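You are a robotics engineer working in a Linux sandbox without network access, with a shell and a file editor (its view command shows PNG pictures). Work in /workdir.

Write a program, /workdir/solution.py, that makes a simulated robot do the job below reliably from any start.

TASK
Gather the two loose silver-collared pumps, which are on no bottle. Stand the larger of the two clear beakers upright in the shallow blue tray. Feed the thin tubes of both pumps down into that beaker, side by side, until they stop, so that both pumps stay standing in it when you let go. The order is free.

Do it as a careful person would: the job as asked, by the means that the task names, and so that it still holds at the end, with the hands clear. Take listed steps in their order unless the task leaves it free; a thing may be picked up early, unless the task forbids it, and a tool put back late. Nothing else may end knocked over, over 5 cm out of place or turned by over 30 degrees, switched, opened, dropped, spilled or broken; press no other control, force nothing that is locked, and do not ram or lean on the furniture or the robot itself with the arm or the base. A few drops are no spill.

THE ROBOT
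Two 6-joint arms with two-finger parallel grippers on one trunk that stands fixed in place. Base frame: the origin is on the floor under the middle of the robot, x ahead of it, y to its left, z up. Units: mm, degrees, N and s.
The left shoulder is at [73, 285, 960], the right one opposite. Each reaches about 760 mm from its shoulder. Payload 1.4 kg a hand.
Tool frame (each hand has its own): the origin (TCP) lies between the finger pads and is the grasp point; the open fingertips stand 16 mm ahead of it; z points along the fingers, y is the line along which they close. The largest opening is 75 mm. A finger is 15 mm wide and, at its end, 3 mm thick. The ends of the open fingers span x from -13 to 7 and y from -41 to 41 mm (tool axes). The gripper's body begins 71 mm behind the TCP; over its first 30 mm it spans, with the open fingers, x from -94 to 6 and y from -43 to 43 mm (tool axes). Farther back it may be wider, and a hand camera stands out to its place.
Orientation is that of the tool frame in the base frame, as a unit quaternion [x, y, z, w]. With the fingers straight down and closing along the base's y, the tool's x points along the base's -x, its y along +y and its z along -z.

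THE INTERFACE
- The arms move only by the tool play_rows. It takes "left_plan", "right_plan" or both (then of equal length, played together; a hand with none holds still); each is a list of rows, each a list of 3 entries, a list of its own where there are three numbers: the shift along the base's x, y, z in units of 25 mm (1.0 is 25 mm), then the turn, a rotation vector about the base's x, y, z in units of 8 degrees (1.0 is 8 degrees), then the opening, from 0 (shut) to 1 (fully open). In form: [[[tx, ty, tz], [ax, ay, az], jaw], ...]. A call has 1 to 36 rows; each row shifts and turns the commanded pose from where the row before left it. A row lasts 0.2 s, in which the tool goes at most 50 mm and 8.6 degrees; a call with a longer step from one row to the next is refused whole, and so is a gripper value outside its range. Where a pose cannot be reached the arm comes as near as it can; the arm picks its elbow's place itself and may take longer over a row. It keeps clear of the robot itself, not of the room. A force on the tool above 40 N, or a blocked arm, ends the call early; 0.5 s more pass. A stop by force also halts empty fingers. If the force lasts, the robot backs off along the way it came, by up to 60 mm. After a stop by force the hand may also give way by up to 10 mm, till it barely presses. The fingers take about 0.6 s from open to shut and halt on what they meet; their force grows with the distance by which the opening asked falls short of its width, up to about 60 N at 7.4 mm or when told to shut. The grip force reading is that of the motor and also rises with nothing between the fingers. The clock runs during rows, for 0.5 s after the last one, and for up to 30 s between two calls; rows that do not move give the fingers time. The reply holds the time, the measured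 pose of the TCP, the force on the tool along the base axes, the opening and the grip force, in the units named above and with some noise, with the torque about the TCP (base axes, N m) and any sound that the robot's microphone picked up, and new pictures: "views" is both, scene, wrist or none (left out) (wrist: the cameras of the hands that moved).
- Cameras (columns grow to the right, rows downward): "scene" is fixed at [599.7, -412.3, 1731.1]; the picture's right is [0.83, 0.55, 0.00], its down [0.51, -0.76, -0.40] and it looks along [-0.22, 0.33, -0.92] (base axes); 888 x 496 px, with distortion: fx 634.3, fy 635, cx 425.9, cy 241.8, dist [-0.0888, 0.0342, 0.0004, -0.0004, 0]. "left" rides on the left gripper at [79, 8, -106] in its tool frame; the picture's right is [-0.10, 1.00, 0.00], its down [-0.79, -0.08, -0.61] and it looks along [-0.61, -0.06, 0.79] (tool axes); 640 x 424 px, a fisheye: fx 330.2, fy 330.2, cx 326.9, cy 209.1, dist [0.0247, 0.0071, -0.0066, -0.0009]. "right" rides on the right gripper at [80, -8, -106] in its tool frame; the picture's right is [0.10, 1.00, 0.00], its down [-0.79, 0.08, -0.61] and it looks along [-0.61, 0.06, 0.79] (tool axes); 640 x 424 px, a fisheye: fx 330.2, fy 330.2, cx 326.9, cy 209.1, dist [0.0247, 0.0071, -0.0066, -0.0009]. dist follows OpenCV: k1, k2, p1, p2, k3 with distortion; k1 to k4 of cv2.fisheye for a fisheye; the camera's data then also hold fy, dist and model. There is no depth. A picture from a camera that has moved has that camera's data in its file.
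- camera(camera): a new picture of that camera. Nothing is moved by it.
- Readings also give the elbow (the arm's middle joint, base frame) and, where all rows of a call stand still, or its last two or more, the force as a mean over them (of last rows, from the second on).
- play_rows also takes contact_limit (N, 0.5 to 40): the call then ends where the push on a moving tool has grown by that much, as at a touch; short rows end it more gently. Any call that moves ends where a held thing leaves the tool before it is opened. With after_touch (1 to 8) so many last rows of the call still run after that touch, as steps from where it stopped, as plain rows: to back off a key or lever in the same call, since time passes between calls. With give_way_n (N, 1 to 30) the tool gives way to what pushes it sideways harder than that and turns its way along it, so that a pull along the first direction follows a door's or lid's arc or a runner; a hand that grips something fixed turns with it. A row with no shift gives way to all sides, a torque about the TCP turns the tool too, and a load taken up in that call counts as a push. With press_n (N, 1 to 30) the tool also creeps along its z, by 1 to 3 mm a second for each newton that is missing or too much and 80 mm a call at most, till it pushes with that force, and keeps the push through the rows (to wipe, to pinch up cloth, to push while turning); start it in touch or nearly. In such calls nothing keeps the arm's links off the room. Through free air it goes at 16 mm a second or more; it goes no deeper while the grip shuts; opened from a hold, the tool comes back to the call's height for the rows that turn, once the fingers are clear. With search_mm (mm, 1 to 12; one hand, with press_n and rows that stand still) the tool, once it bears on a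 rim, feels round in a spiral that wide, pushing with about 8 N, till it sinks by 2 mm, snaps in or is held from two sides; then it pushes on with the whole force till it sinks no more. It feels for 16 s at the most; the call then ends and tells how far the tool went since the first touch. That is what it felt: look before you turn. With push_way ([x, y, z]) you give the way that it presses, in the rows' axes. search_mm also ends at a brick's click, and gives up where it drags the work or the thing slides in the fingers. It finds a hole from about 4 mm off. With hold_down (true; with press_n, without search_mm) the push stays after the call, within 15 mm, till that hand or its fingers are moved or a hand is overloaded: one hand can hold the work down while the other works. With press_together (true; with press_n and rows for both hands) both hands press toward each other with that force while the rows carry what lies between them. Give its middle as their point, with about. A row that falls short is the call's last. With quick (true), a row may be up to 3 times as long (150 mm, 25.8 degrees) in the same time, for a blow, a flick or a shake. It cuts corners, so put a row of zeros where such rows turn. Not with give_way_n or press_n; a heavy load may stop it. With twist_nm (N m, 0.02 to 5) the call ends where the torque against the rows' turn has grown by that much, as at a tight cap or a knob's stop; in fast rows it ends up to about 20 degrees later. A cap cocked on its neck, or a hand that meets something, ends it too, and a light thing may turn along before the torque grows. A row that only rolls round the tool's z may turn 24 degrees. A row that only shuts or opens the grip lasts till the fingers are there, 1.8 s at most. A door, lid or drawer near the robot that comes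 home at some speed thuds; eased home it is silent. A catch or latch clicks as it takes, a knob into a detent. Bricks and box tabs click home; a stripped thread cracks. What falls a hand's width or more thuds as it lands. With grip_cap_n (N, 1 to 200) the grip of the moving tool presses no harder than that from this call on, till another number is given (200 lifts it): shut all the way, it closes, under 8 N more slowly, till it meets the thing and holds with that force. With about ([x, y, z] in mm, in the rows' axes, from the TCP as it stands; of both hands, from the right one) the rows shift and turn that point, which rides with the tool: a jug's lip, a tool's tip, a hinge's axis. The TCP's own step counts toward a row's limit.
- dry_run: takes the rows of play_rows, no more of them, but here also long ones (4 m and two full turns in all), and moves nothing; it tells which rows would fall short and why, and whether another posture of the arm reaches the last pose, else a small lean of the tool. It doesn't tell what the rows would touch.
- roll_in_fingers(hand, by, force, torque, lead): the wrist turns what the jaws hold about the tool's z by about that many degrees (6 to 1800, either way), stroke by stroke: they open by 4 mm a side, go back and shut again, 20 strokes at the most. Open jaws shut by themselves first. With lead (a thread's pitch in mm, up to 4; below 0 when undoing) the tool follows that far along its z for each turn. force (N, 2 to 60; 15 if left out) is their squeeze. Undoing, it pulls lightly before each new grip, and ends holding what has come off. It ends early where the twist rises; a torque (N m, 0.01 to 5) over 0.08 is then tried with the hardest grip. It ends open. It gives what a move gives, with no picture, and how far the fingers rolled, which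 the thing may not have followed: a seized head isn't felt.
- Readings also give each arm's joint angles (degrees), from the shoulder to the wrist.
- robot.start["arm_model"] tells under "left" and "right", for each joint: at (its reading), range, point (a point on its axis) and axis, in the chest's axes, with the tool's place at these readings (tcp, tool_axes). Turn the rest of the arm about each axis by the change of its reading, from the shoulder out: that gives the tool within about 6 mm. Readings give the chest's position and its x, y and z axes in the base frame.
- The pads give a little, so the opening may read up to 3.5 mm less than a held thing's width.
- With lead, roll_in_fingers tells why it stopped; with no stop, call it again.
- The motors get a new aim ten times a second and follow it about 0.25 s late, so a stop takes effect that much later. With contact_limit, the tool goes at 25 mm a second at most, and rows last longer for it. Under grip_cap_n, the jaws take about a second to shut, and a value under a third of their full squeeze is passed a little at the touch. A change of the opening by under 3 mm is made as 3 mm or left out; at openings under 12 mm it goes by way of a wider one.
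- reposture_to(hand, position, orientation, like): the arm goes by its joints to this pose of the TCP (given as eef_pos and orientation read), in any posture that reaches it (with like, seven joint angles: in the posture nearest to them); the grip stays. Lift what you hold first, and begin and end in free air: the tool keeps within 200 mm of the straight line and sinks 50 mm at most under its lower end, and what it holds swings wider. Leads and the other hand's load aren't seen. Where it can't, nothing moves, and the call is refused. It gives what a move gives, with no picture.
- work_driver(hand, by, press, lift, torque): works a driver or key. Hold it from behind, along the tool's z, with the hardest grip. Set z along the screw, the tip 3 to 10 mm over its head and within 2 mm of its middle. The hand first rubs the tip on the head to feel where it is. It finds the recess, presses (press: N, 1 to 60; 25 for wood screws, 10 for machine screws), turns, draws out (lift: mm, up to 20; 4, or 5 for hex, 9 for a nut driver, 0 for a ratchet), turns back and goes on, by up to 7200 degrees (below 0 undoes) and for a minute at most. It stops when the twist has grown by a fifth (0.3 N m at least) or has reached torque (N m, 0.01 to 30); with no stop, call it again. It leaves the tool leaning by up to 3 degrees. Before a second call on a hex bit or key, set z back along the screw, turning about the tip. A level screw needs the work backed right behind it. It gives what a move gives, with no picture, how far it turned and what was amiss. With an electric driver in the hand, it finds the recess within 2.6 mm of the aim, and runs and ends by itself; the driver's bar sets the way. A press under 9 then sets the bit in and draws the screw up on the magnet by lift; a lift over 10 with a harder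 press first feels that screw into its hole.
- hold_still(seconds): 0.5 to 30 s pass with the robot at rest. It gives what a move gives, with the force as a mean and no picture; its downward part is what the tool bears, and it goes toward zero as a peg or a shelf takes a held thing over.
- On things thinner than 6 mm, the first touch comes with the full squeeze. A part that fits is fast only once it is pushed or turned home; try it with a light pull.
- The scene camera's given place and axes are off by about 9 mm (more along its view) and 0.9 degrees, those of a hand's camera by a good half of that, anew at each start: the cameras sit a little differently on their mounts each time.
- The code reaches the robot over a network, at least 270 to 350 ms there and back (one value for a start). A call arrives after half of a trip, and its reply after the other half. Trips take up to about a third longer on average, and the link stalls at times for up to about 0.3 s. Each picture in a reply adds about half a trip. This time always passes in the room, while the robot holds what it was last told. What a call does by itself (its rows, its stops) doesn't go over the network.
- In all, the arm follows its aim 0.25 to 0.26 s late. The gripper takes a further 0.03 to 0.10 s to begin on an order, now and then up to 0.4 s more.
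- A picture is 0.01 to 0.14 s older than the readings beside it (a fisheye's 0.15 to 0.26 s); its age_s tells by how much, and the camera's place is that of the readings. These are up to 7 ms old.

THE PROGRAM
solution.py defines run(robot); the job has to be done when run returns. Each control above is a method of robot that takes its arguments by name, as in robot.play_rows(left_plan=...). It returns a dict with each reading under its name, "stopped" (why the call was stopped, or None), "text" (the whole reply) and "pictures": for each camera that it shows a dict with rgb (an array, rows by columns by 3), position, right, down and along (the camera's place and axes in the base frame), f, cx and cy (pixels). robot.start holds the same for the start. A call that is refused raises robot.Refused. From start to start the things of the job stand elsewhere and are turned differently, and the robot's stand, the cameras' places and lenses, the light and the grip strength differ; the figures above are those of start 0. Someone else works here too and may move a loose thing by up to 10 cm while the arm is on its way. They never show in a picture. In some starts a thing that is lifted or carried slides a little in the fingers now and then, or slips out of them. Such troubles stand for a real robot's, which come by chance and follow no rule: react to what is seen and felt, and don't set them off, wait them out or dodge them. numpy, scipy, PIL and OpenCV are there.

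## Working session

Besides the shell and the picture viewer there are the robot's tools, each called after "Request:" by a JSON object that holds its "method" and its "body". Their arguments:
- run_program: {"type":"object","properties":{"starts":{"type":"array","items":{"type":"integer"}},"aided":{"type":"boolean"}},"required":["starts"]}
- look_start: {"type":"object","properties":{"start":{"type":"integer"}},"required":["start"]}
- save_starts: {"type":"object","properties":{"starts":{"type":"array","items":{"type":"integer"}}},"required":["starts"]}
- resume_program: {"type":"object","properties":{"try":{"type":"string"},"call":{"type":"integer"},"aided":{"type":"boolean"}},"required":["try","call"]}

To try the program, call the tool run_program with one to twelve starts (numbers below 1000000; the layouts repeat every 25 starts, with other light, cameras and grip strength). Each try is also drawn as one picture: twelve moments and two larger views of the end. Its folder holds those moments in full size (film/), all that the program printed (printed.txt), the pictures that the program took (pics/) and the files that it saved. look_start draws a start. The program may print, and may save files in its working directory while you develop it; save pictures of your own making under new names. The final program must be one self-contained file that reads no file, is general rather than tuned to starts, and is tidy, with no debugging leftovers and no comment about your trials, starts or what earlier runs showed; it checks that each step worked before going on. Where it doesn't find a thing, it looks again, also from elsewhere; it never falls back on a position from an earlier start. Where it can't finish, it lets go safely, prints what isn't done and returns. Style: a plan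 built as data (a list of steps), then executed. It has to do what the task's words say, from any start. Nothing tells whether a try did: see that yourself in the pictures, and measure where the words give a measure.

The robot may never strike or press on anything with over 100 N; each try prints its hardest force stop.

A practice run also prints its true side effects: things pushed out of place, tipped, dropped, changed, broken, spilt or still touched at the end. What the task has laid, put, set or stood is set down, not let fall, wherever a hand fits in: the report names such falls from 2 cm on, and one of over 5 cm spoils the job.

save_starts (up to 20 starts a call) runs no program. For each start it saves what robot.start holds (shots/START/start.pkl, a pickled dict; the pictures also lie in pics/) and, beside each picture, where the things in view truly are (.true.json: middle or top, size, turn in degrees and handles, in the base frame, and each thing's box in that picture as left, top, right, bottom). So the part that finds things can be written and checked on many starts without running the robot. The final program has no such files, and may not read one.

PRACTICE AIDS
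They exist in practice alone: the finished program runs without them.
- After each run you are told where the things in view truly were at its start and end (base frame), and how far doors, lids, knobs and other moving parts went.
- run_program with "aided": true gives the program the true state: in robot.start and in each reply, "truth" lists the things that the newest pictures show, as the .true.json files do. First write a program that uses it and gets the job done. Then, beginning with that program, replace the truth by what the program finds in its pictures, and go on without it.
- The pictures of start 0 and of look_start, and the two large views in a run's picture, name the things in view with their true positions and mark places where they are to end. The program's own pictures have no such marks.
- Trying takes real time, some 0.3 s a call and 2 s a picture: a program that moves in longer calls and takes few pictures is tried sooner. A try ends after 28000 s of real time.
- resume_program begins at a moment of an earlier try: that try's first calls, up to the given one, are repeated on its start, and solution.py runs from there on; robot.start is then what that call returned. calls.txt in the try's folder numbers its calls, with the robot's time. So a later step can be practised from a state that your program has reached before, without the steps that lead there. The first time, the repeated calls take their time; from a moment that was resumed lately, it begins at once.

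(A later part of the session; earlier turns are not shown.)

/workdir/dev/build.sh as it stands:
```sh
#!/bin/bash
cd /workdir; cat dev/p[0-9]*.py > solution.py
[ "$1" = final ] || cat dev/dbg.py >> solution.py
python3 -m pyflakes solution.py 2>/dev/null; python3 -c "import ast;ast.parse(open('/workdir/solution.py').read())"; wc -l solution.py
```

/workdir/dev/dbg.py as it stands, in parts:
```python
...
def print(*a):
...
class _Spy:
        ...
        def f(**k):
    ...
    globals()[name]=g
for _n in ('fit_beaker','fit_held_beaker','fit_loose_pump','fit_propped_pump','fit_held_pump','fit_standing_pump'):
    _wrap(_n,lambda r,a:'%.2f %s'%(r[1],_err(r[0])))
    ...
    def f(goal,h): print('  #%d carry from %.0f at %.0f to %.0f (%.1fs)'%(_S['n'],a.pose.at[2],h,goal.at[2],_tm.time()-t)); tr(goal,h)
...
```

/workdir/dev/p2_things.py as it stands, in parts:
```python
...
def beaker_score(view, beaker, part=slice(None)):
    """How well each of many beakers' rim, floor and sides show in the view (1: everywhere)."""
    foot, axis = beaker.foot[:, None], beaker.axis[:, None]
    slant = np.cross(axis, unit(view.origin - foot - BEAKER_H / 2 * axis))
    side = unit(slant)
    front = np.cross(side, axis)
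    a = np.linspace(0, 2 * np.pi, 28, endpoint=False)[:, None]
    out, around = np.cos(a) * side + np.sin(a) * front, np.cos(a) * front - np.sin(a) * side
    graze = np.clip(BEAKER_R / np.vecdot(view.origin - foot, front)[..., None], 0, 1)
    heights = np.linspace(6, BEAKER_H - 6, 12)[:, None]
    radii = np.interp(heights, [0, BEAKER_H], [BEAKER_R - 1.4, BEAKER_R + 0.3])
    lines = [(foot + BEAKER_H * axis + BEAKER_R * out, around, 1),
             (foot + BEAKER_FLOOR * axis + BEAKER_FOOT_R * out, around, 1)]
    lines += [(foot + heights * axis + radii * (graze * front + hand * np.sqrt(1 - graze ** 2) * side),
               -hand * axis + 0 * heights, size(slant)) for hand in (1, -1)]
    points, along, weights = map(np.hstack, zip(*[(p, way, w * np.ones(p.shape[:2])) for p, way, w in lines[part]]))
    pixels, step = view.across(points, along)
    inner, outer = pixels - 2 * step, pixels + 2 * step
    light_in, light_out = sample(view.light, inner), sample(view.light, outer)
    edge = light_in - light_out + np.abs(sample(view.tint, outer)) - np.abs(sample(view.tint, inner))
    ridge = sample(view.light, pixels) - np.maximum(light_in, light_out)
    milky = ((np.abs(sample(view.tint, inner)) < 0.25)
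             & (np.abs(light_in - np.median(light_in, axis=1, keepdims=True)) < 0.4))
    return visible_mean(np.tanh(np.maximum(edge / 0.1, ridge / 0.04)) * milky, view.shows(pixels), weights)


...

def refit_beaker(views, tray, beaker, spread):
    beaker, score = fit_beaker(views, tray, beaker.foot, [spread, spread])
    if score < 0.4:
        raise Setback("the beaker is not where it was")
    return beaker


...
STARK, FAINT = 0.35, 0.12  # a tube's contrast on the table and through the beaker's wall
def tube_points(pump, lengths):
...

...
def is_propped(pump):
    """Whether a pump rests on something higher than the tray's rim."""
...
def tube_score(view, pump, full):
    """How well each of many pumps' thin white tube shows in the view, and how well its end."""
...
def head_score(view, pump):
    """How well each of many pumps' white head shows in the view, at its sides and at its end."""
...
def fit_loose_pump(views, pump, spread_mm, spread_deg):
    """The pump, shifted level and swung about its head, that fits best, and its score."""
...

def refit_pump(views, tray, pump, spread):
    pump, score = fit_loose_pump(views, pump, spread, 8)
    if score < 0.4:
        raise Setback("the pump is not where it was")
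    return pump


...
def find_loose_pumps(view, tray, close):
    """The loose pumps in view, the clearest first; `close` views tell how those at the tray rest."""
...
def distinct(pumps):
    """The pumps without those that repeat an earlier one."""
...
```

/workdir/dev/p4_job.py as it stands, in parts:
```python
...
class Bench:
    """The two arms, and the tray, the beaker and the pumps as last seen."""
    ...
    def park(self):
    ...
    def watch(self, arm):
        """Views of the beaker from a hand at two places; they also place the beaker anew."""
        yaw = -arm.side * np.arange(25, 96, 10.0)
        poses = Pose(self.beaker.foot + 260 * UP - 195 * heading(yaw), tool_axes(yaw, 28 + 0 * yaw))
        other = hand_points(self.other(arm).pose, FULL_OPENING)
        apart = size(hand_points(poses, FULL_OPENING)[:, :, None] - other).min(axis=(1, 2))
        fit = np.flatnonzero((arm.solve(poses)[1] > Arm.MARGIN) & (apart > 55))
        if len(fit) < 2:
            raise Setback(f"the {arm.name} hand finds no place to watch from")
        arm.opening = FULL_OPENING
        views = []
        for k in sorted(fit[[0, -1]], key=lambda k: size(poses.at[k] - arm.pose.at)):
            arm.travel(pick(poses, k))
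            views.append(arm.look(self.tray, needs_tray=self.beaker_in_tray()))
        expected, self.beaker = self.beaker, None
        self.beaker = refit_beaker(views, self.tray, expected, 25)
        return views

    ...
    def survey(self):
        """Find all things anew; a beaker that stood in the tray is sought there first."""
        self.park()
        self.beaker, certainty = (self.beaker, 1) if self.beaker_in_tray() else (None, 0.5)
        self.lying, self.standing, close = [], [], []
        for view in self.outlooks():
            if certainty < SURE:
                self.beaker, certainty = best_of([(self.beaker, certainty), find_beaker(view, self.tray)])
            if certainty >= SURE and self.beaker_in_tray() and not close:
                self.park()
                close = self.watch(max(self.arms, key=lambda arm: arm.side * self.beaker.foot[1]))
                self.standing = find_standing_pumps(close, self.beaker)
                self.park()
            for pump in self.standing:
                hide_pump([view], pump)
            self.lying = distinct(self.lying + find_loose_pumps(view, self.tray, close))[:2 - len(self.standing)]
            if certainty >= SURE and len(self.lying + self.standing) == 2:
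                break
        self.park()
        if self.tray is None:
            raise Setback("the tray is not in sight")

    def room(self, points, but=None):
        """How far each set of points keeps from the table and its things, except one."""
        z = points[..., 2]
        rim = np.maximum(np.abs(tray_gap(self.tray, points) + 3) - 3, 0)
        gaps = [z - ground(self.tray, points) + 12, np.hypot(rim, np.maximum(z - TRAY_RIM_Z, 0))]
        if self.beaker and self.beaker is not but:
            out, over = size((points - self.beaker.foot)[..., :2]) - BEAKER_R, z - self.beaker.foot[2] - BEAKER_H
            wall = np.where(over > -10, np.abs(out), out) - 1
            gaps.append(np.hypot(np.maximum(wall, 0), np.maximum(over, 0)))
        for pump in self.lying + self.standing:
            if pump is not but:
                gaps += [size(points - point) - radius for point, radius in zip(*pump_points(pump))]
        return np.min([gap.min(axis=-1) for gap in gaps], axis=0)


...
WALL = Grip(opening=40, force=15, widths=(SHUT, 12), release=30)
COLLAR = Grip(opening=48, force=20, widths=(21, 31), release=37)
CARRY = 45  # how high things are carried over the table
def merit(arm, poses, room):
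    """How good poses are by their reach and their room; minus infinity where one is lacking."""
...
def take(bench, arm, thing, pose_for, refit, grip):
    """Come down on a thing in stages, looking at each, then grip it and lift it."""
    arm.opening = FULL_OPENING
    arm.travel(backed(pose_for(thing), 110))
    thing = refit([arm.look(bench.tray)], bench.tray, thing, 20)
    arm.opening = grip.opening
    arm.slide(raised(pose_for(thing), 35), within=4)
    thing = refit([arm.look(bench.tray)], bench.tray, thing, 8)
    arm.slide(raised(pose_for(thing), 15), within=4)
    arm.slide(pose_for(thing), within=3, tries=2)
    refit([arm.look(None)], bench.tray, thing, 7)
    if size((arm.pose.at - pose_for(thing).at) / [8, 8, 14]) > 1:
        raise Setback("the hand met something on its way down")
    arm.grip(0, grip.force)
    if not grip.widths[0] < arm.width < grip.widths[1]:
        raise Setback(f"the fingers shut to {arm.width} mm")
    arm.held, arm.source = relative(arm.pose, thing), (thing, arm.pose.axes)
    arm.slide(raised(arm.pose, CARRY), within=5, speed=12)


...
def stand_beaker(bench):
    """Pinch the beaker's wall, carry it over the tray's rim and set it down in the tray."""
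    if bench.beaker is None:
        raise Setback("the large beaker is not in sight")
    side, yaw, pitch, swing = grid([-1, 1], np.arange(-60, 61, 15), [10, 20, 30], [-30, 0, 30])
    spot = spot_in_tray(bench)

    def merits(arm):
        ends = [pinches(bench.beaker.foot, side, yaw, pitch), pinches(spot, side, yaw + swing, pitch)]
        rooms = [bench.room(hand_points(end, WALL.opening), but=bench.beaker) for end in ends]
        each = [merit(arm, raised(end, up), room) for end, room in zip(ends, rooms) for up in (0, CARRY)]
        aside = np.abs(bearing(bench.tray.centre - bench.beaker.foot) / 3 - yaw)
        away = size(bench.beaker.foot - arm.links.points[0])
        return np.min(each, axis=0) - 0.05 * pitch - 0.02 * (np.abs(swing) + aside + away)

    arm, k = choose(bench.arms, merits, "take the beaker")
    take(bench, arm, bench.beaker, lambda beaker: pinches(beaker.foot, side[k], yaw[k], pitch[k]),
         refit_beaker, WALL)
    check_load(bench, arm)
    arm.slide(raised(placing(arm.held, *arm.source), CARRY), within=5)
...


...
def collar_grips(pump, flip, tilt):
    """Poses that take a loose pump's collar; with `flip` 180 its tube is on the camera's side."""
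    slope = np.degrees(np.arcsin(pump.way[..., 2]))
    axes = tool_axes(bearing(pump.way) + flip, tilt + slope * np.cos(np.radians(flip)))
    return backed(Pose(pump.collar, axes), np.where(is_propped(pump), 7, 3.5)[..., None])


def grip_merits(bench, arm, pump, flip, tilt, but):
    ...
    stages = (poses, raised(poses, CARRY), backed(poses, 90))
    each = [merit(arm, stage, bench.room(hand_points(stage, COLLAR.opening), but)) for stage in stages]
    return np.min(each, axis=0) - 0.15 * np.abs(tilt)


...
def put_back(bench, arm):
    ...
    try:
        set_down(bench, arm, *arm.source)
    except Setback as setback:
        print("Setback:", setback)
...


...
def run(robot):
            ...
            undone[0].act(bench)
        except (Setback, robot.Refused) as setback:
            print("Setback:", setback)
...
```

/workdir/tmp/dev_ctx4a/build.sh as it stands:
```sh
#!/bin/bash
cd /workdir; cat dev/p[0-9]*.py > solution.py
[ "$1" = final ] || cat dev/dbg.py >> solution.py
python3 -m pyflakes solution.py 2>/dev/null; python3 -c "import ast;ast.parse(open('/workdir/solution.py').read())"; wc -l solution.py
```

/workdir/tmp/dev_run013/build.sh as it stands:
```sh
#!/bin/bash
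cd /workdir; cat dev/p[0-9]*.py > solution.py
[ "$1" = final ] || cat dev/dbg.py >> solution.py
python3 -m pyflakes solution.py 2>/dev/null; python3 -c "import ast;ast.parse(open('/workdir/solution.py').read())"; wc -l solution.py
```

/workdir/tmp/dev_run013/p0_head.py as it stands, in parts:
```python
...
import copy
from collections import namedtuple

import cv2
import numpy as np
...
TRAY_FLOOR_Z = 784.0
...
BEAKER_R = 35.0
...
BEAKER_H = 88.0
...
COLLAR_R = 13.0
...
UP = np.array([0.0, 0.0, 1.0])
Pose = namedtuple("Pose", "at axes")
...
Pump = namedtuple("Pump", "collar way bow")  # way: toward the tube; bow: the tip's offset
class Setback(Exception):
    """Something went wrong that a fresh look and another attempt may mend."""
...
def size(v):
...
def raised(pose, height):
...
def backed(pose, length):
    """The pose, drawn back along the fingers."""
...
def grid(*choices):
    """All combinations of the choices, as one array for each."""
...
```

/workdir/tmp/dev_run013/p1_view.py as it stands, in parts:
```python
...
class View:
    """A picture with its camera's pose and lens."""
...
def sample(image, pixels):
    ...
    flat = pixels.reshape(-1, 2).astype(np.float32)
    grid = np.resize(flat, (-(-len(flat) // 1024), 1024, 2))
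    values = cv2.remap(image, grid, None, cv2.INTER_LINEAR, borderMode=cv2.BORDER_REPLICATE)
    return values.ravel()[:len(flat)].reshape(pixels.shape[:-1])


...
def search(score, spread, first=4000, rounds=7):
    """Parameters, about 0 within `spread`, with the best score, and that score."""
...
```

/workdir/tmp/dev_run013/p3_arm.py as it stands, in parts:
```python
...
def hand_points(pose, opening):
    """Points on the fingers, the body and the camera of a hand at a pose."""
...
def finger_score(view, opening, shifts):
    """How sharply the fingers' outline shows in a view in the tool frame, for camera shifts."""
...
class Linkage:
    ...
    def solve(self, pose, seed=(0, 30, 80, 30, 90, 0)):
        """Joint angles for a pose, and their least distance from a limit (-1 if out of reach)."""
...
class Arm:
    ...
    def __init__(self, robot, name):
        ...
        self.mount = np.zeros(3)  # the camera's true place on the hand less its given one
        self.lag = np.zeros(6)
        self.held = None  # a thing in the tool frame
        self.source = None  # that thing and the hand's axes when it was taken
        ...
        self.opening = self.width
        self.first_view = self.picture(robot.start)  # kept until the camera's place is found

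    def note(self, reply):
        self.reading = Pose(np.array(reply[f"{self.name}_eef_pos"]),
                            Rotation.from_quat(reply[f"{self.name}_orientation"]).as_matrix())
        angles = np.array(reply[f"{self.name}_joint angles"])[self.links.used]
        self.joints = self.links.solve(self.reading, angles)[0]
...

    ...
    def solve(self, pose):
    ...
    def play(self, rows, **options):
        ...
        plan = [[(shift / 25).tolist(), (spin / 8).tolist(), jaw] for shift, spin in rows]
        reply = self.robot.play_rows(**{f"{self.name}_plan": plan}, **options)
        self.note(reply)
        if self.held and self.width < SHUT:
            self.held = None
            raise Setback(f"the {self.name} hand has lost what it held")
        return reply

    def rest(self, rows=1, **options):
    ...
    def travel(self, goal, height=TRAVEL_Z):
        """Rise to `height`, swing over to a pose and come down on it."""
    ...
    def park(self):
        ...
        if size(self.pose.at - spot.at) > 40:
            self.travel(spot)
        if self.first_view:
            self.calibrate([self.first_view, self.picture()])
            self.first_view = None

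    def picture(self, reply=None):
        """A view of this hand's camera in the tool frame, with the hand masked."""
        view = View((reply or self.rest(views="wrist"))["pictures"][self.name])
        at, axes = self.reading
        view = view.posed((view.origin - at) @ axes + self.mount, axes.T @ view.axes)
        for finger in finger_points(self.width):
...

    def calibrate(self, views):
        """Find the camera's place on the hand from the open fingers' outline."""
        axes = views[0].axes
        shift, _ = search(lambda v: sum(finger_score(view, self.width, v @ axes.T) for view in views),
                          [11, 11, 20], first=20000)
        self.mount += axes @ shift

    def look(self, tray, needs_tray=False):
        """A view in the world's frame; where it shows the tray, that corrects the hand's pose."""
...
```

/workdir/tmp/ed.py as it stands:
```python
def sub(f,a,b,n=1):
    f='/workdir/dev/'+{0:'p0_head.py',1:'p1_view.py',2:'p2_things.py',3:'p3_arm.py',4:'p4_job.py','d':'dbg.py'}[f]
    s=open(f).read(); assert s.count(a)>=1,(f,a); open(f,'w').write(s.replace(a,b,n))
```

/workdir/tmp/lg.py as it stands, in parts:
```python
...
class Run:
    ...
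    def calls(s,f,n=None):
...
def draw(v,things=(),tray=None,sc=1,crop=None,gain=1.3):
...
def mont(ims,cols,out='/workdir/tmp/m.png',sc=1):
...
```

View /workdir/runs/014_start6/film.png

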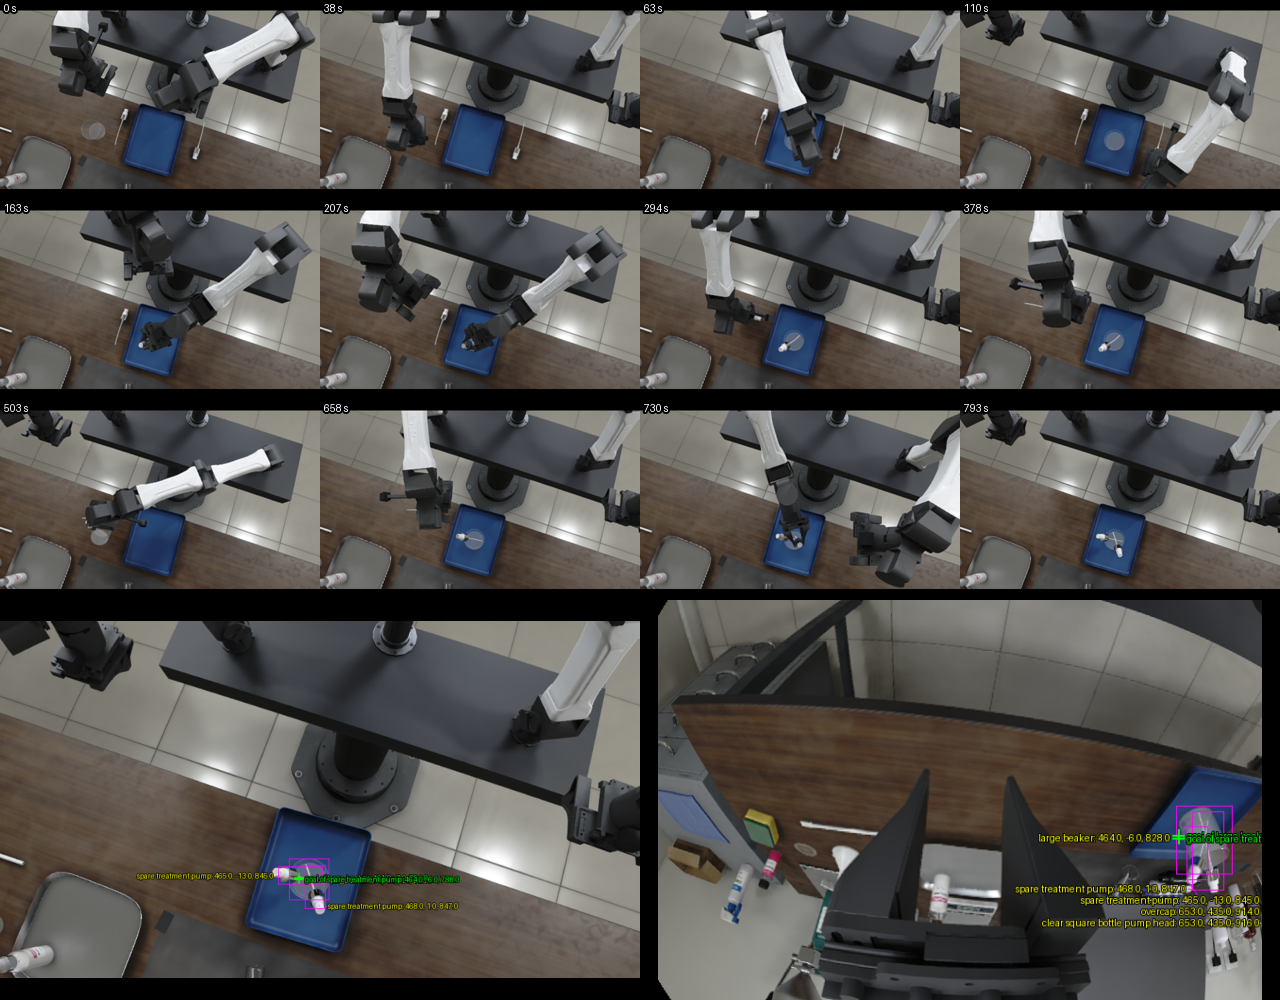

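```bash
cd /workdir && cp -r dev tmp/dev_run014 && cat > tmp/t43.py <<'E'
import pickle,glob,numpy as np
W=[]
for d in sorted(glob.glob('runs/01[0123]_*')):
    M=pickle.load(open(d+'/log.pkl','rb'))[2]
    for h in ('left','right'):
        m=[x for x in M if x['h']==h]
        for a,b in zip(m,m[1:]):
            if b['held'] and not a['held']: W.append(a['w'])
W=np.sort(W); print(W[W<15].round(1)); print(W[W>15].round(1))
E
python3 tmp/t43.py
python3 - <<'E'
exec(open('/workdir/tmp/ed.py').read())
# refusals are setbacks
sub(3,'''        reply = self.robot.play_rows(**{f"{self.name}_plan": plan}, **options)
        self.note(reply)''','''        try:
            reply = self.robot.play_rows(**{f"{self.name}_plan": plan}, **options)
        except self.robot.Refused as refusal:
            raise Setback(f"the {self.name} arm's move was refused: {refusal}") from refusal
        self.note(reply)''')
sub(4,'except (Setback, robot.Refused) as setback:','except Setback as setback:')
# calibration out of park
sub(3,'''            self.travel(spot)
        if self.first_view:
            self.calibrate([self.first_view, self.picture()])
            self.first_view = None
''','''            self.travel(spot)
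''')
sub(3,'''    def calibrate(self, views):
        """Find the camera's place on the hand from the open fingers' outline."""
        axes = views[0].axes
        shift, _ = search(lambda v: sum(finger_score(view, self.width, v @ axes.T) for view in views),
                          [11, 11, 20], first=20000)
        self.mount += axes @ shift
''','''    def calibrate(self):
        """Find the camera's place on the hand from the open fingers, seen at the start and now."""
        views = [self.picture(self.robot.start), self.picture()]
        axes = views[0].axes
        shift, _ = search(lambda v: sum(finger_score(view, self.width, v @ axes.T) for view in views),
                          [11, 11, 20], first=20000)
        self.mount += axes @ shift
        self.calibrated = True
''')
sub(3,'''        self.first_view = self.picture(robot.start)  # kept until the camera's place is found
''','')
sub(3,'''        self.lag = np.zeros(6)
        self.held = None''','''        self.calibrated = False  # whether that has been measured
        self.lag = np.zeros(6)  # the joints' commands less their readings
        self.held = None''')
sub(3,'''    def note(self, reply):
        self.reading = Pose(np.array(reply[f"{self.name}_eef_pos"]),
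                            Rotation.from_quat(reply[f"{self.name}_orientation"]).as_matrix())
''','''    def reading_in(self, reply):
        return Pose(np.array(reply[f"{self.name}_eef_pos"]),
                    Rotation.from_quat(reply[f"{self.name}_orientation"]).as_matrix())

    def note(self, reply):
        self.reading = self.reading_in(reply)
''')
sub(3,'''        view = View((reply or self.rest(views="wrist"))["pictures"][self.name])
        at, axes = self.reading
''','''        reply = reply or self.rest(views="wrist")
        view = View(reply["pictures"][self.name])
        at, axes = self.reading_in(reply)
''')
sub(4,'''        self.park()
        self.beaker, certainty = (self''','''        self.park()
        for arm in self.arms:
            if not arm.calibrated:
                arm.calibrate()
        self.beaker, certainty = (self''')
# refit signature
sub(2,'def refit_beaker(views, tray, beaker, spread):','def refit_beaker(tray, views, beaker, spread):')
sub(2,'def refit_pump(views, tray, pump, spread):','def refit_pump(views, pump, spread):')
sub(4,'refit_beaker(views, self.tray, expected, 25)','refit_beaker(self.tray, views, expected, 25)')
sub(4,'refit([arm.look(bench.tray)], bench.tray, thing, 20)','refit([arm.look(bench.tray)], thing, 20)')
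sub(4,'refit([arm.look(bench.tray)], bench.tray, thing, 8)','refit([arm.look(bench.tray)], thing, 8)')
sub(4,'refit([arm.look(None)], bench.tray, thing, 7)','refit([arm.look(None)], thing, 7)')
sub(4,'''         refit_beaker, WALL)''','''         partial(refit_beaker, bench.tray), WALL)''')
sub(0,'from collections import namedtuple\n','from collections import namedtuple\nfrom functools import partial\n')
# closing fingers
sub(4,'''    each = [merit(arm, stage, bench.room(hand_points(stage, COLLAR.opening), but)) for stage in stages]
    return np.min(each, axis=0) - 0.15 * np.abs(tilt)''','''    rooms = [bench.room(hand_points(stage, COLLAR.opening), but) for stage in stages]
    for opening in np.arange(2 * COLLAR_R, COLLAR.opening, 5):
        rooms[0] = np.minimum(rooms[0], bench.room(hand_points(poses, opening), but))
    each = [merit(arm, stage, room) for stage, room in zip(stages, rooms)]
    return np.min(each, axis=0) - 0.15 * np.abs(tilt)''')
sub(4,'np.where(is_propped(pump), 7, 3.5)','np.where(is_propped(pump), 11, 3.5)')
sub(4,'widths=(21, 31)','widths=(21, 28.5)')
E
dev/build.sh; awk 'length>105{print FILENAME": "FNR": "length}' dev/p*.py
```

```text
[4.6 4.8 4.8 4.8 4.8 4.8 4.9 4.9 5.  5.  5.1 5.1 5.1 5.1 5.2 5.3 5.3 5.4
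 5.5 5.5 5.6 6.1 6.1 6.2]
[25.8 25.9 26.  26.  26.  26.  26.  26.  26.  26.  26.  26.  26.  26.
 26.  26.  26.  26.  26.  26.  26.  26.  26.1 26.1 26.1 26.1 26.1 26.1
 26.1 26.1 26.1 26.1 26.1 26.1 26.2 26.2 26.2 26.2 26.2 26.2 26.2 26.2
 26.2 26.2 26.2 26.2 26.2 26.2 26.2 26.2 26.2 26.2 26.2 26.2 26.2 26.2
 26.2 26.2 26.2 26.2 26.2 26.2 26.2 26.4 26.4 26.6 26.6 26.6]
1408 solution.py
dev/p1_view.py: 156: 106
dev/p1_view.py: 201: 108
dev/p2_things.py: 32: 116
dev/p2_things.py: 40: 107
dev/p2_things.py: 278: 109
dev/p3_arm.py: 27: 107
dev/p3_arm.py: 49: 107
dev/p3_arm.py: 76: 110
dev/p4_job.py: 71: 106
dev/p4_job.py: 79: 113
dev/p4_job.py: 92: 113
```

Request:
{"method": "resume_program", "body": {"try": "009_start6", "call": 130, "aided": true}}

```text
start 6: the program ran to its end; ended at 947 s after 93 calls; force stops 0; side effects: none; picture: runs/015_start6/film.png
truly, at the start (base frame, mm): large beaker middle [507.0, -234.0, 824.0], turned -13.0 degrees; pump tray top [461.0, -7.0, 784.0], turned -177.0 degrees; spare treatment pump middle [468.0, -150.0, 793.0], turned -90.0 degrees; beaker top [507.0, -234.0, 784.0], turned -13.0 degrees; spare treatment pump middle [403.0, 160.0, 793.0], turned 90.0 degrees; first spare pump head middle [395.0, -150.0, 793.0], slid to -0.0 (shut 0.0, open 5.0); pump tray middle [461.0, -7.0, 791.0], turned -177.0 degrees; second spare pump head middle [475.0, 160.0, 793.0], slid to -0.0 (shut 0.0, open 5.0); round bottle middle [667.0, 111.0, 799.0], turned 2.0 degrees
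truly, at the end (base frame, mm): large beaker middle [468.0, -5.0, 828.0], turned -7.0 degrees; pump tray top [461.0, -7.0, 784.0], turned -177.0 degrees; spare treatment pump middle [476.0, -48.0, 873.0], turned -147.0 degrees; beaker top [468.0, -5.0, 788.0], turned -7.0 degrees; spare treatment pump middle [473.0, -11.0, 845.0], turned 4.0 degrees; first spare pump head middle [443.0, 16.0, 880.0], slid to -0.0 (shut 0.0, open 5.0); overcap middle [653.0, 435.0, 914.0], turned -78.0 degrees; clear square bottle pump head middle [653.0, 435.0, 916.0], slid to -0.0 (shut 0.0, open 5.0)
truly, parts that move: first spare pump head slides from 0 (shut) to 5 (open) mm: -0 at the start, -0 to -0 on the way, -0 at the end; second spare pump head slides from 0 (shut) to 5 (open) mm: -0 at the start, -0 to -0 on the way, -0 at the end; clear square bottle pump head slides from 0 (shut) to 5 (open) mm: -0 at the start, -0 to -0 on the way, -0 at the end
resumed; keys ['stopped', 'text', 'clock', 'left_eef_pos', 'left_orientation', 'left_ft_force', 'left_wrist_torque', 'left_grip_width', 'left_grip_force', 'left_joint angles', 'left_elbow', 'right_eef_pos', 'right_orientation', 'right_ft_force', 'right_wrist_torque', 'right_grip_width', 'right_grip_force', 'right_joint angles', 'right_elbow', "right joints allow a turn about the tool's z of", 'chest position', 'chest axes', 'truth', 'pictures', 'arm_model']
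Setback: there is no way to turn the pump round
Setback: there is no way to turn the pump round
Setback: there is no way to turn the pump round
Setback: there is no way to turn the pump round
Setback: there is no way to turn the pump round
Setback: there is no way to turn the pump round
Setback: there is no way to turn the pump round
Setback: there is no way to turn the pump round
Setback: there is no way to turn the pump round
Setback: there is no way to turn the pump round
Setback: there is no way to turn the pump round
Setback: there is no way to turn the pump round
Setback: there is no way to turn the pump round
Setback: there is no way to turn the pump round
Not done: stand the second pump in the beaker
calls 93 pics 49 clock 946.9
```

```bash
cd /workdir && cat > tmp/t44.py <<'E'
exec(open('tmp/lg.py').read())
class Rb: pass
R=Run('runs/015_start6'); st=pickle.load(open(R.d+'/log.pkl','rb'))[3]
rb=Rb(); rb.start=st
b=Bench(rb)
e,a,r=next(R.calls('find_loose_pumps')); b.tray=a[1]; b.lying=r
e,a,r=next(R.calls('fit_standing_pump')); b.beaker=a[1]; b.standing=[r[0]]
p=b.lying[0]; print(p,b.beaker,b.standing)
flip, tilt = grid([0, 180], [-45, -30, -15, 0, 15, 30, 45])
for arm in b.arms:
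    poses=collar_grips(p,flip,tilt)
    print(arm.name,'merit',grip_merits(b,arm,p,flip,tilt,p))
    for s in (poses,raised(poses,45),backed(poses,90)): print('  reach',arm.solve(s)[1])
for o in (26,31,36,41,48): print(o,b.room(hand_points(poses,o),p))
st_=b.standing; b.standing=[]
for o in (26,31,36,41,48): print(o,b.room(hand_points(poses,o),p))
E
python3 tmp/t44.py
```

```text
Pump(collar=array([450.6,   8.7, 877.7]), way=array([ 0.5, -0.9, -0.1]), bow=array([-3.6, -1.4, -2.4])) Beaker(foot=array([464.1,  11.7, 784. ]), axis=array([0., 0., 1.])) [Pump(collar=array([490.5, -10.4, 883.6]), way=array([-0.5,  0.3, -0.8]), bow=array([-3.6, -1.4,  1.7]))]
left merit [-inf -inf -inf -inf -inf -inf -inf -inf -inf -inf -inf -inf -inf -inf]
  reach [-1.  -1.  -1.  -1.  15.1 43.8 68.8 -1.  -1.  -1.  -1.  -1.  -1.  -1. ]
  reach [-1.  -1.  -1.  -1.  -1.  34.1 59.4 -1.  -1.  -1.  -1.  -1.  -1.  -1. ]
  reach [-1.  -1.  -1.  -1.  -1.  29.9 56.  -1.  -1.  -1.  -1.  -1.  -1.  -1. ]
right merit [-inf -inf -inf -inf -inf -inf -inf -inf -inf -inf -inf -inf -inf -inf]
  reach [11.6 14.1 12.9  8.7  0.7 -1.  -1.  -1.  -1.  -1.   1.1  8.9 12.  11.2]
  reach [ 3.   4.2  1.3 -1.  -1.  -1.  -1.  -1.  -1.  -1.  -1.  -1.  -1.  -1. ]
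  reach [-1. -1. -1. -1. -1. -1. -1. -1. -1. -1. -1. -1. -1. -1.]
26 [-9.8 -7.3 -6.6  2.5  3.3  3.7  3.8  0.5  2.9  3.3  3.1  4.2  4.3 -4.8]
31 [-10.2  -9.6  -8.6   1.5   0.9   1.3   1.7   0.    1.3   0.9   1.5   2.    2.1  -4.4]
36 [ -9.2 -11.3  -9.7   0.2   0.    0.    0.    0.    0.    0.    0.2   0.    0.   -3.8]
41 [ -7.1 -10.3  -9.    0.2   0.    0.    0.    0.    0.    0.    0.2   0.2   0.1  -2.8]
48 [ -8.2 -10.2  -6.8   0.6   1.7   1.8   1.7   1.7   1.8   1.7   1.4   1.3   1.4  -2.7]
26 [0.  2.8 4.2 3.1 3.3 3.7 3.8 0.5 2.9 3.3 3.1 4.2 4.3 4. ]
31 [0.6 0.8 2.  1.5 0.9 1.3 1.7 0.  1.3 0.9 1.5 2.  2.1 2. ]
36 [0.  0.  0.  0.2 0.  0.  0.  0.  0.  0.  0.2 0.  0.  0. ]
41 [0.  0.1 0.2 0.2 0.  0.  0.  0.  0.  0.  0.2 0.2 0.1 0. ]
48 [0.3 1.4 1.3 1.4 1.7 1.8 1.7 1.7 1.8 1.7 1.4 1.3 1.4 1.5]
```

```bash
cd /workdir && python3 - <<'E'
exec(open('/workdir/tmp/ed.py').read())
sub(4,'''    return backed(Pose(pump.collar, axes), np.where(is_propped(pump), 11, 3.5)[..., None])''',
'''    over_rim = pump.collar[..., 2:] - TRAY_FLOOR_Z - BEAKER_H  # the fingertips must stay above it too
    return backed(Pose(pump.collar, axes), np.where(over_rim > 0, np.clip(19 - over_rim, 3.5, 13.5), 3.5))''')
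E
python3 tmp/t44.py | grep merit; dev/build.sh
```

```text
left merit [-inf -inf -inf -inf -inf   4. -inf -inf -inf -inf -inf -inf -inf -inf]
right merit [-inf -inf -inf -inf -inf -inf -inf -inf -inf -inf -inf -inf -inf -inf]
1409 solution.py
```

Request:
{"method": "resume_program", "body": {"try": "009_start6", "call": 130, "aided": true}}

```text
start 6: the program ran to its end; ended at 686 s after 86 calls; force stops 0; side effects: none; picture: runs/016_start6/film.png
truly, at the start (base frame, mm): large beaker middle [507.0, -234.0, 824.0], turned -13.0 degrees; pump tray top [461.0, -7.0, 784.0], turned -177.0 degrees; spare treatment pump middle [468.0, -150.0, 793.0], turned -90.0 degrees; beaker top [507.0, -234.0, 784.0], turned -13.0 degrees; spare treatment pump middle [403.0, 160.0, 793.0], turned 90.0 degrees; first spare pump head middle [395.0, -150.0, 793.0], slid to -0.0 (shut 0.0, open 5.0); pump tray middle [461.0, -7.0, 791.0], turned -177.0 degrees; second spare pump head middle [475.0, 160.0, 793.0], slid to -0.0 (shut 0.0, open 5.0); round bottle middle [667.0, 111.0, 799.0], turned 2.0 degrees
truly, at the end (base frame, mm): large beaker middle [476.0, 2.0, 828.0], turned -3.0 degrees; pump tray top [461.0, -7.0, 784.0], turned -177.0 degrees; spare treatment pump middle [475.0, 9.0, 847.0], turned 163.0 degrees; beaker top [476.0, 2.0, 788.0], turned -3.0 degrees; spare treatment pump middle [483.0, -4.0, 845.0], turned 17.0 degrees; first spare pump head middle [483.0, 53.0, 903.0], slid to -0.0 (shut 0.0, open 5.0); overcap middle [653.0, 435.0, 914.0], turned -78.0 degrees; clear square bottle pump head middle [653.0, 435.0, 916.0], slid to -0.0 (shut 0.0, open 5.0); short treatment pump middle [653.0, 435.0, 848.0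], turned -78.0 degrees
truly, parts that move: first spare pump head slides from 0 (shut) to 5 (open) mm: -0 at the start, -0 to -0 on the way, -0 at the end; second spare pump head slides from 0 (shut) to 5 (open) mm: -0 at the start, -0 to -0 on the way, -0 at the end; clear square bottle pump head slides from 0 (shut) to 5 (open) mm: -0 at the start, -0 to -0 on the way, -0 at the end; clear round bottle pump head slides from 0 (shut) to 5 (open) mm: -0 at the start, -0 to -0 on the way, -0 at the end; clear lotion sample bottle pump head slides from 0 (shut) to 5 (open) mm: -0 at the start, -0 to -0 on the way, -0 at the end
resumed; keys ['stopped', 'text', 'clock', 'left_eef_pos', 'left_orientation', 'left_ft_force', 'left_wrist_torque', 'left_grip_width', 'left_grip_force', 'left_joint angles', 'left_elbow', 'right_eef_pos', 'right_orientation', 'right_ft_force', 'right_wrist_torque', 'right_grip_width', 'right_grip_force', 'right_joint angles', 'right_elbow', "right joints allow a turn about the tool's z of", 'chest position', 'chest axes', 'truth', 'pictures', 'arm_model']
The job is done.
calls 86 pics 27 clock 685.7
```

```bash
cd /workdir && cut -c1-150 runs/016_start6/dbg.txt | sed -n 9,32p
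```

```text
  #9 t428 find_loose_pumps collar [450.7   8.5 878.1] brg -63 el -5 bow 5 err [ 0.2 -1.5  0.4] way [-1.4 -0.8  1. ] | collar [459.4 -10.6 878.9] brg -
CHOOSE turn the pump round left {} (np.float64(0.0), np.float64(30.0), (array([ 426.7, -170.4,  793. ]), array([ 0.5, -0.9,  0. ]))) 10.6s
  #11 t452 fit_loose_pump 0.73 collar [449.7   7.7 878.1] brg -62 el -5 bow 5 err [-0.8 -2.4  0.4] way [ 0.2 -0.   1. ] (0.1s)
  #13 t457 fit_loose_pump 0.66 collar [449.1   8.2 878.1] brg -62 el -5 bow 4 err [-1.4 -1.8  0.4] way [-0.6 -0.4  1. ] (0.1s)
  #15 slide left calls 1 miss [ 0.7 -0.9  1.9] w 48.0
  #16 t462 fit_loose_pump 0.71 collar [449.    7.8 878.1] brg -63 el -5 bow 2 err [-1.5 -2.2  0.4] way [-1.7 -1.   1. ] (0.1s)
  #18 carry from 934 at 934 to 850 (0.0s)
  #24 slide left calls 2 miss [-3.2  3.9 13.3] w 26.2
  #27 slide left calls 2 miss [-1.9  2.2  1. ] w 26.2
  #36 t518 register [ -0.2  -0.  -12.4  -0.   -0.    0. ] (0.1s)
  #40 t533 fit_beaker 0.76 foot [469.4  18.2 784. ] err [-0.2  1.6  0. ] tilt 0/0 (0.2s)
  #40 t533 fit_standing_pump 0.92 collar [496.9  -5.4 883.5] brg 142 el -55 bow 6 err [-0.3 -0.5  0.7] way [ 3.9 -1.3 -2.9] (0.9s)
  #40 t533 fit_standing_pump 0.26 collar [504.  -11.6 894.4] brg 143 el -53 bow 5 err [ 6.7 -6.8 11.5] way [ 0.8  0.1 -0.5] (0.9s)
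  #41 t541 find_loose_pumps collar [ 424.9 -171.6  793. ] brg -58 el 0 bow 2 err [-1.2  1.8  0. ] way [0.7 0.5 0. ] (0.3s)
CHOOSE take a pump right {'which': 0} 0.0 1.3s
  #45 t555 register [-7.  21.   5.6  2.2 -2.5 -2.8] (0.1s)
  #45 t555 fit_loose_pump 0.71 collar [ 426.5 -172.8  793. ] brg -58 el 0 bow 7 err [0.4 0.6 0. ] way [1.  0.6 0. ] (0.1s)
  #47 t560 fit_loose_pump 0.71 collar [ 424.9 -171.7  793. ] brg -59 el 0 bow 5 err [-1.2  1.7  0. ] way [-1.6 -1.   0. ] (0.1s)
  #49 slide right calls 1 miss [0.4 0.7 1.4] w 48.4
  #50 t566 fit_loose_pump 0.49 collar [ 422.8 -161.2  793. ] brg -63 el 0 bow 8 err [-3.3 12.2  0. ] way [-9. -5.  0.] (0.1s)
CHOOSE feed the tube in right {'yaw': 60, 'lean': 14}  0.2s
  #52 carry from 839 at 839 to 945 (0.0s)
  #54 carry from 946 at 946 to 1050 (0.0s)
  #59 t600 fit_beaker 0.75 foot [469.   17.1 784. ] err [-0.6  0.6  0. ] tilt 0/0 (0.2s)
```

```bash
cd /workdir && cat > tmp/t45.py <<'E'
exec(open('tmp/lg.py').read())
import collections
S=collections.defaultdict(list)
for d in sorted(glob.glob('runs/'+sys.argv[1]+'_*')):
    R=Run(d)
    for e in R.L:
        if e['f']=='fit_loose_pump': S['pump%s'%e['a'][2]].append((round(float(e['r'][1]),2),d[5:],e['n']))
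        if e['f']=='fit_beaker' and len(e['a'][3])==2 and e['a'][3][0]==e['a'][3][1]: S['beaker%s'%e['a'][3][0]].append((round(float(e['r'][1]),2),d[5:],e['n']))
        if e['f']=='fit_held_pump': S['held%s'%e['a'][2]].append((round(float(e['r'][1]),2),d[5:],e['n']))
for k,v in S.items():
    v.sort(); print(k,len(v),'med',v[len(v)//2][0],' '.join('%.2f(%s#%d)'%(a,b.replace('_start','/'),c) for a,b,c in v[:7]))
E
python3 tmp/t45.py '01[1-6]'
```

```text
beaker20 26 med 0.82 0.71(011/17#7) 0.73(012/21#7) 0.74(011/12#7) 0.79(011/13#7) 0.79(011/14#7) 0.79(013/25#14) 0.79(013/27#7)
beaker8 26 med 0.67 0.05(012/18#10) 0.08(013/25#9) 0.09(011/17#9) 0.10(013/28#9) 0.16(012/22#9) 0.52(012/21#12) 0.59(012/6#9)
beaker6 14 med 0.7 0.52(012/21#15) 0.54(011/12#17) 0.57(012/6#12) 0.58(012/23#12) 0.63(011/17#20) 0.65(011/13#12) 0.67(011/14#12)
beaker25 233 med 0.75 0.08(014/6#43) 0.53(012/24#67) 0.57(011/13#141) 0.59(011/17#71) 0.59(011/17#161) 0.60(011/13#153) 0.60(011/16#64)
pump20 66 med 0.83 0.64(013/19#37) 0.66(012/19#35) 0.71(013/25#44) 0.71(016/6#45) 0.73(014/6#11) 0.73(016/6#11) 0.74(012/22#142)
pump8 66 med 0.82 0.66(016/6#13) 0.69(014/6#13) 0.71(016/6#47) 0.74(012/21#112) 0.74(014/6#78) 0.75(012/20#117) 0.76(012/22#123)
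pump6 44 med 0.77 0.57(012/6#117) 0.58(012/20#120) 0.60(011/12#114) 0.62(012/21#115) 0.64(012/24#117) 0.67(012/23#112) 0.68(011/17#124)
held24 42 med 0.95 0.78(016/6#60) 0.79(012/18#134) 0.81(013/25#132) 0.84(012/24#52) 0.88(012/18#59) 0.89(011/13#126) 0.89(011/15#51)
held16 42 med 0.81 0.50(011/15#132) 0.50(012/23#132) 0.50(013/26#132) 0.57(012/6#136) 0.62(012/18#145) 0.63(011/12#132) 0.65(011/16#135)
held12 45 med 0.81 0.50(013/22#144) 0.56(011/16#143) 0.59(012/19#164) 0.60(012/19#157) 0.60(012/23#140) 0.62(012/20#148) 0.62(013/27#145)
held6 69 med 0.92 0.50(012/6#143) 0.76(011/13#141) 0.78(012/24#147) 0.79(011/12#131) 0.80(011/13#134) 0.81(012/23#147) 0.84(012/22#200)
beaker7 7 med 0.78 0.61(013/25#20) 0.64(014/6#52) 0.67(013/26#12) 0.78(013/22#12) 0.79(013/27#12) 0.80(013/19#12) 0.81(013/28#20)
pump7 22 med 0.76 0.48(014/6#81) 0.49(016/6#50) 0.60(013/22#115) 0.69(013/26#111) 0.69(013/27#115) 0.71(013/19#42) 0.71(014/6#16)
```

```bash
cd /workdir && cat > tmp/t46.py <<'E'
exec(open('tmp/lg.py').read())
ims=[]
for run,ns in [a.split(':') for a in sys.argv[1:]]:
    R=Run('runs/'+run)
    for n in map(int,ns.split(',')):
        for e,a,r in R.calls('fit_loose_pump',[n]):
            v=a[0][0]; ims.append(draw(v,[a[1]],sc=1.3,crop=(tube_points(a[1],[30])[0],420,480)))
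            P=Pump(*(x[None] for x in a[1])); print(run,n,'fit %.2f'%r[1],'prior parts',np.round(100*np.ravel([*tube_score(v,P,STARK),*head_score(v,P)])))
mont(ims,3)
E
python3 tmp/t46.py 016_start6:50 014_start6:81 013_start22:115
```

```text
016_start6 50 fit 0.49 prior parts [ 85.   0. -34.   5.]
014_start6 81 fit 0.48 prior parts [ 85.   0. -27.  -2.]
013_start22 115 fit 0.60 prior parts [81.  0. 38. 63.]
```

View /workdir/tmp/m.png

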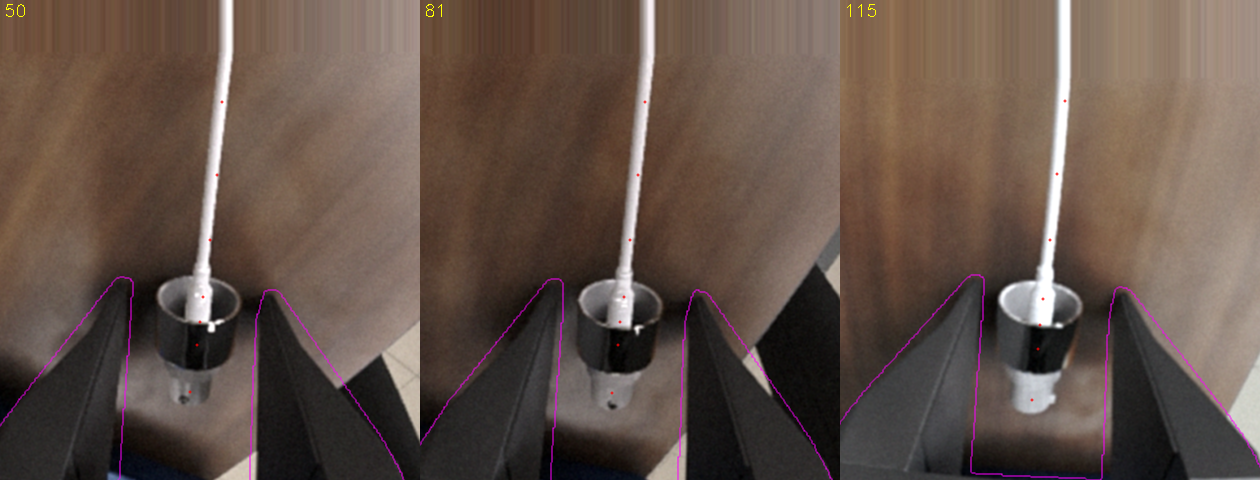

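```bash
cd /workdir && cat > tmp/t47.py <<'E'
exec(open('tmp/lg.py').read())
import collections
S=collections.defaultdict(list); rng=np.random.default_rng(1)
for d in sorted(glob.glob('runs/01[23]_*')):
    R=Run(d)
    for e,a,r in R.calls('fit_loose_pump'):
        p=a[1]; side=np.cross(UP,p.way)
        q=Pump(p.collar+side*rng.choice([-1,1])*rng.uniform(45,90)+p.way*rng.uniform(-30,30),p.way,p.bow)
        S[a[2]].append(fit_loose_pump(a[0],q,a[2],8)[1])
for k,v in S.items(): print(k,len(v),(100*np.percentile(v,[50,90,100])).round())
E
python3 tmp/t47.py
```

```text
20 44 [ 9. 31. 44.]
8 44 [ 6. 21. 31.]
6 26 [ 7. 11. 27.]
7 18 [ 7. 12. 16.]
```

```bash
cd /workdir && python3 - <<'E'
exec(open('/workdir/tmp/ed.py').read())
sub(2,'''    pump, score = fit_loose_pump(views, pump, spread, 8)
    if score < 0.4:''','''    pump, score = fit_loose_pump(views, pump, spread, 8)
    if score < 0.25 + spread / 80:  # a wider search finds more by chance''')
sub(2,'''    points, along, weights = map(np.hstack, zip(*[(p, way, w * np.ones(p.shape[:2])) for p, way, w in lines[part]]))
''','''    lines = [(points, along, weight * np.ones(points.shape[:2])) for points, along, weight in lines[part]]
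    points, along, weights = map(np.hstack, zip(*lines))
''')
sub(4,'''            self.lying = distinct(self.lying + find_loose_pumps(view, self.tray, close))[:2 - len(self.standing)]
''','''            self.lying += find_loose_pumps(view, self.tray, close)
            self.lying = distinct(self.lying)[:2 - len(self.standing)]
''')
sub(4,'''            out, over = size((points - self.beaker.foot)[..., :2]) - BEAKER_R, z - self.beaker.foot[2] - BEAKER_H
''','''            off = points - self.beaker.foot
            out, over = size(off[..., :2]) - BEAKER_R, off[..., 2] - BEAKER_H
''')
sub(1,'''    grid = np.resize(flat, (-(-len(flat) // 1024), 1024, 2))
    values = cv2.remap(image, grid, None''','''    block = np.resize(flat, (len(flat) // 1024 + 1, 1024, 2))
    values = cv2.remap(image, block, None''')
E
dev/build.sh; awk 'length>110{print FILENAME": "FNR": "length}' dev/p*.py
```

```text
1412 solution.py
```

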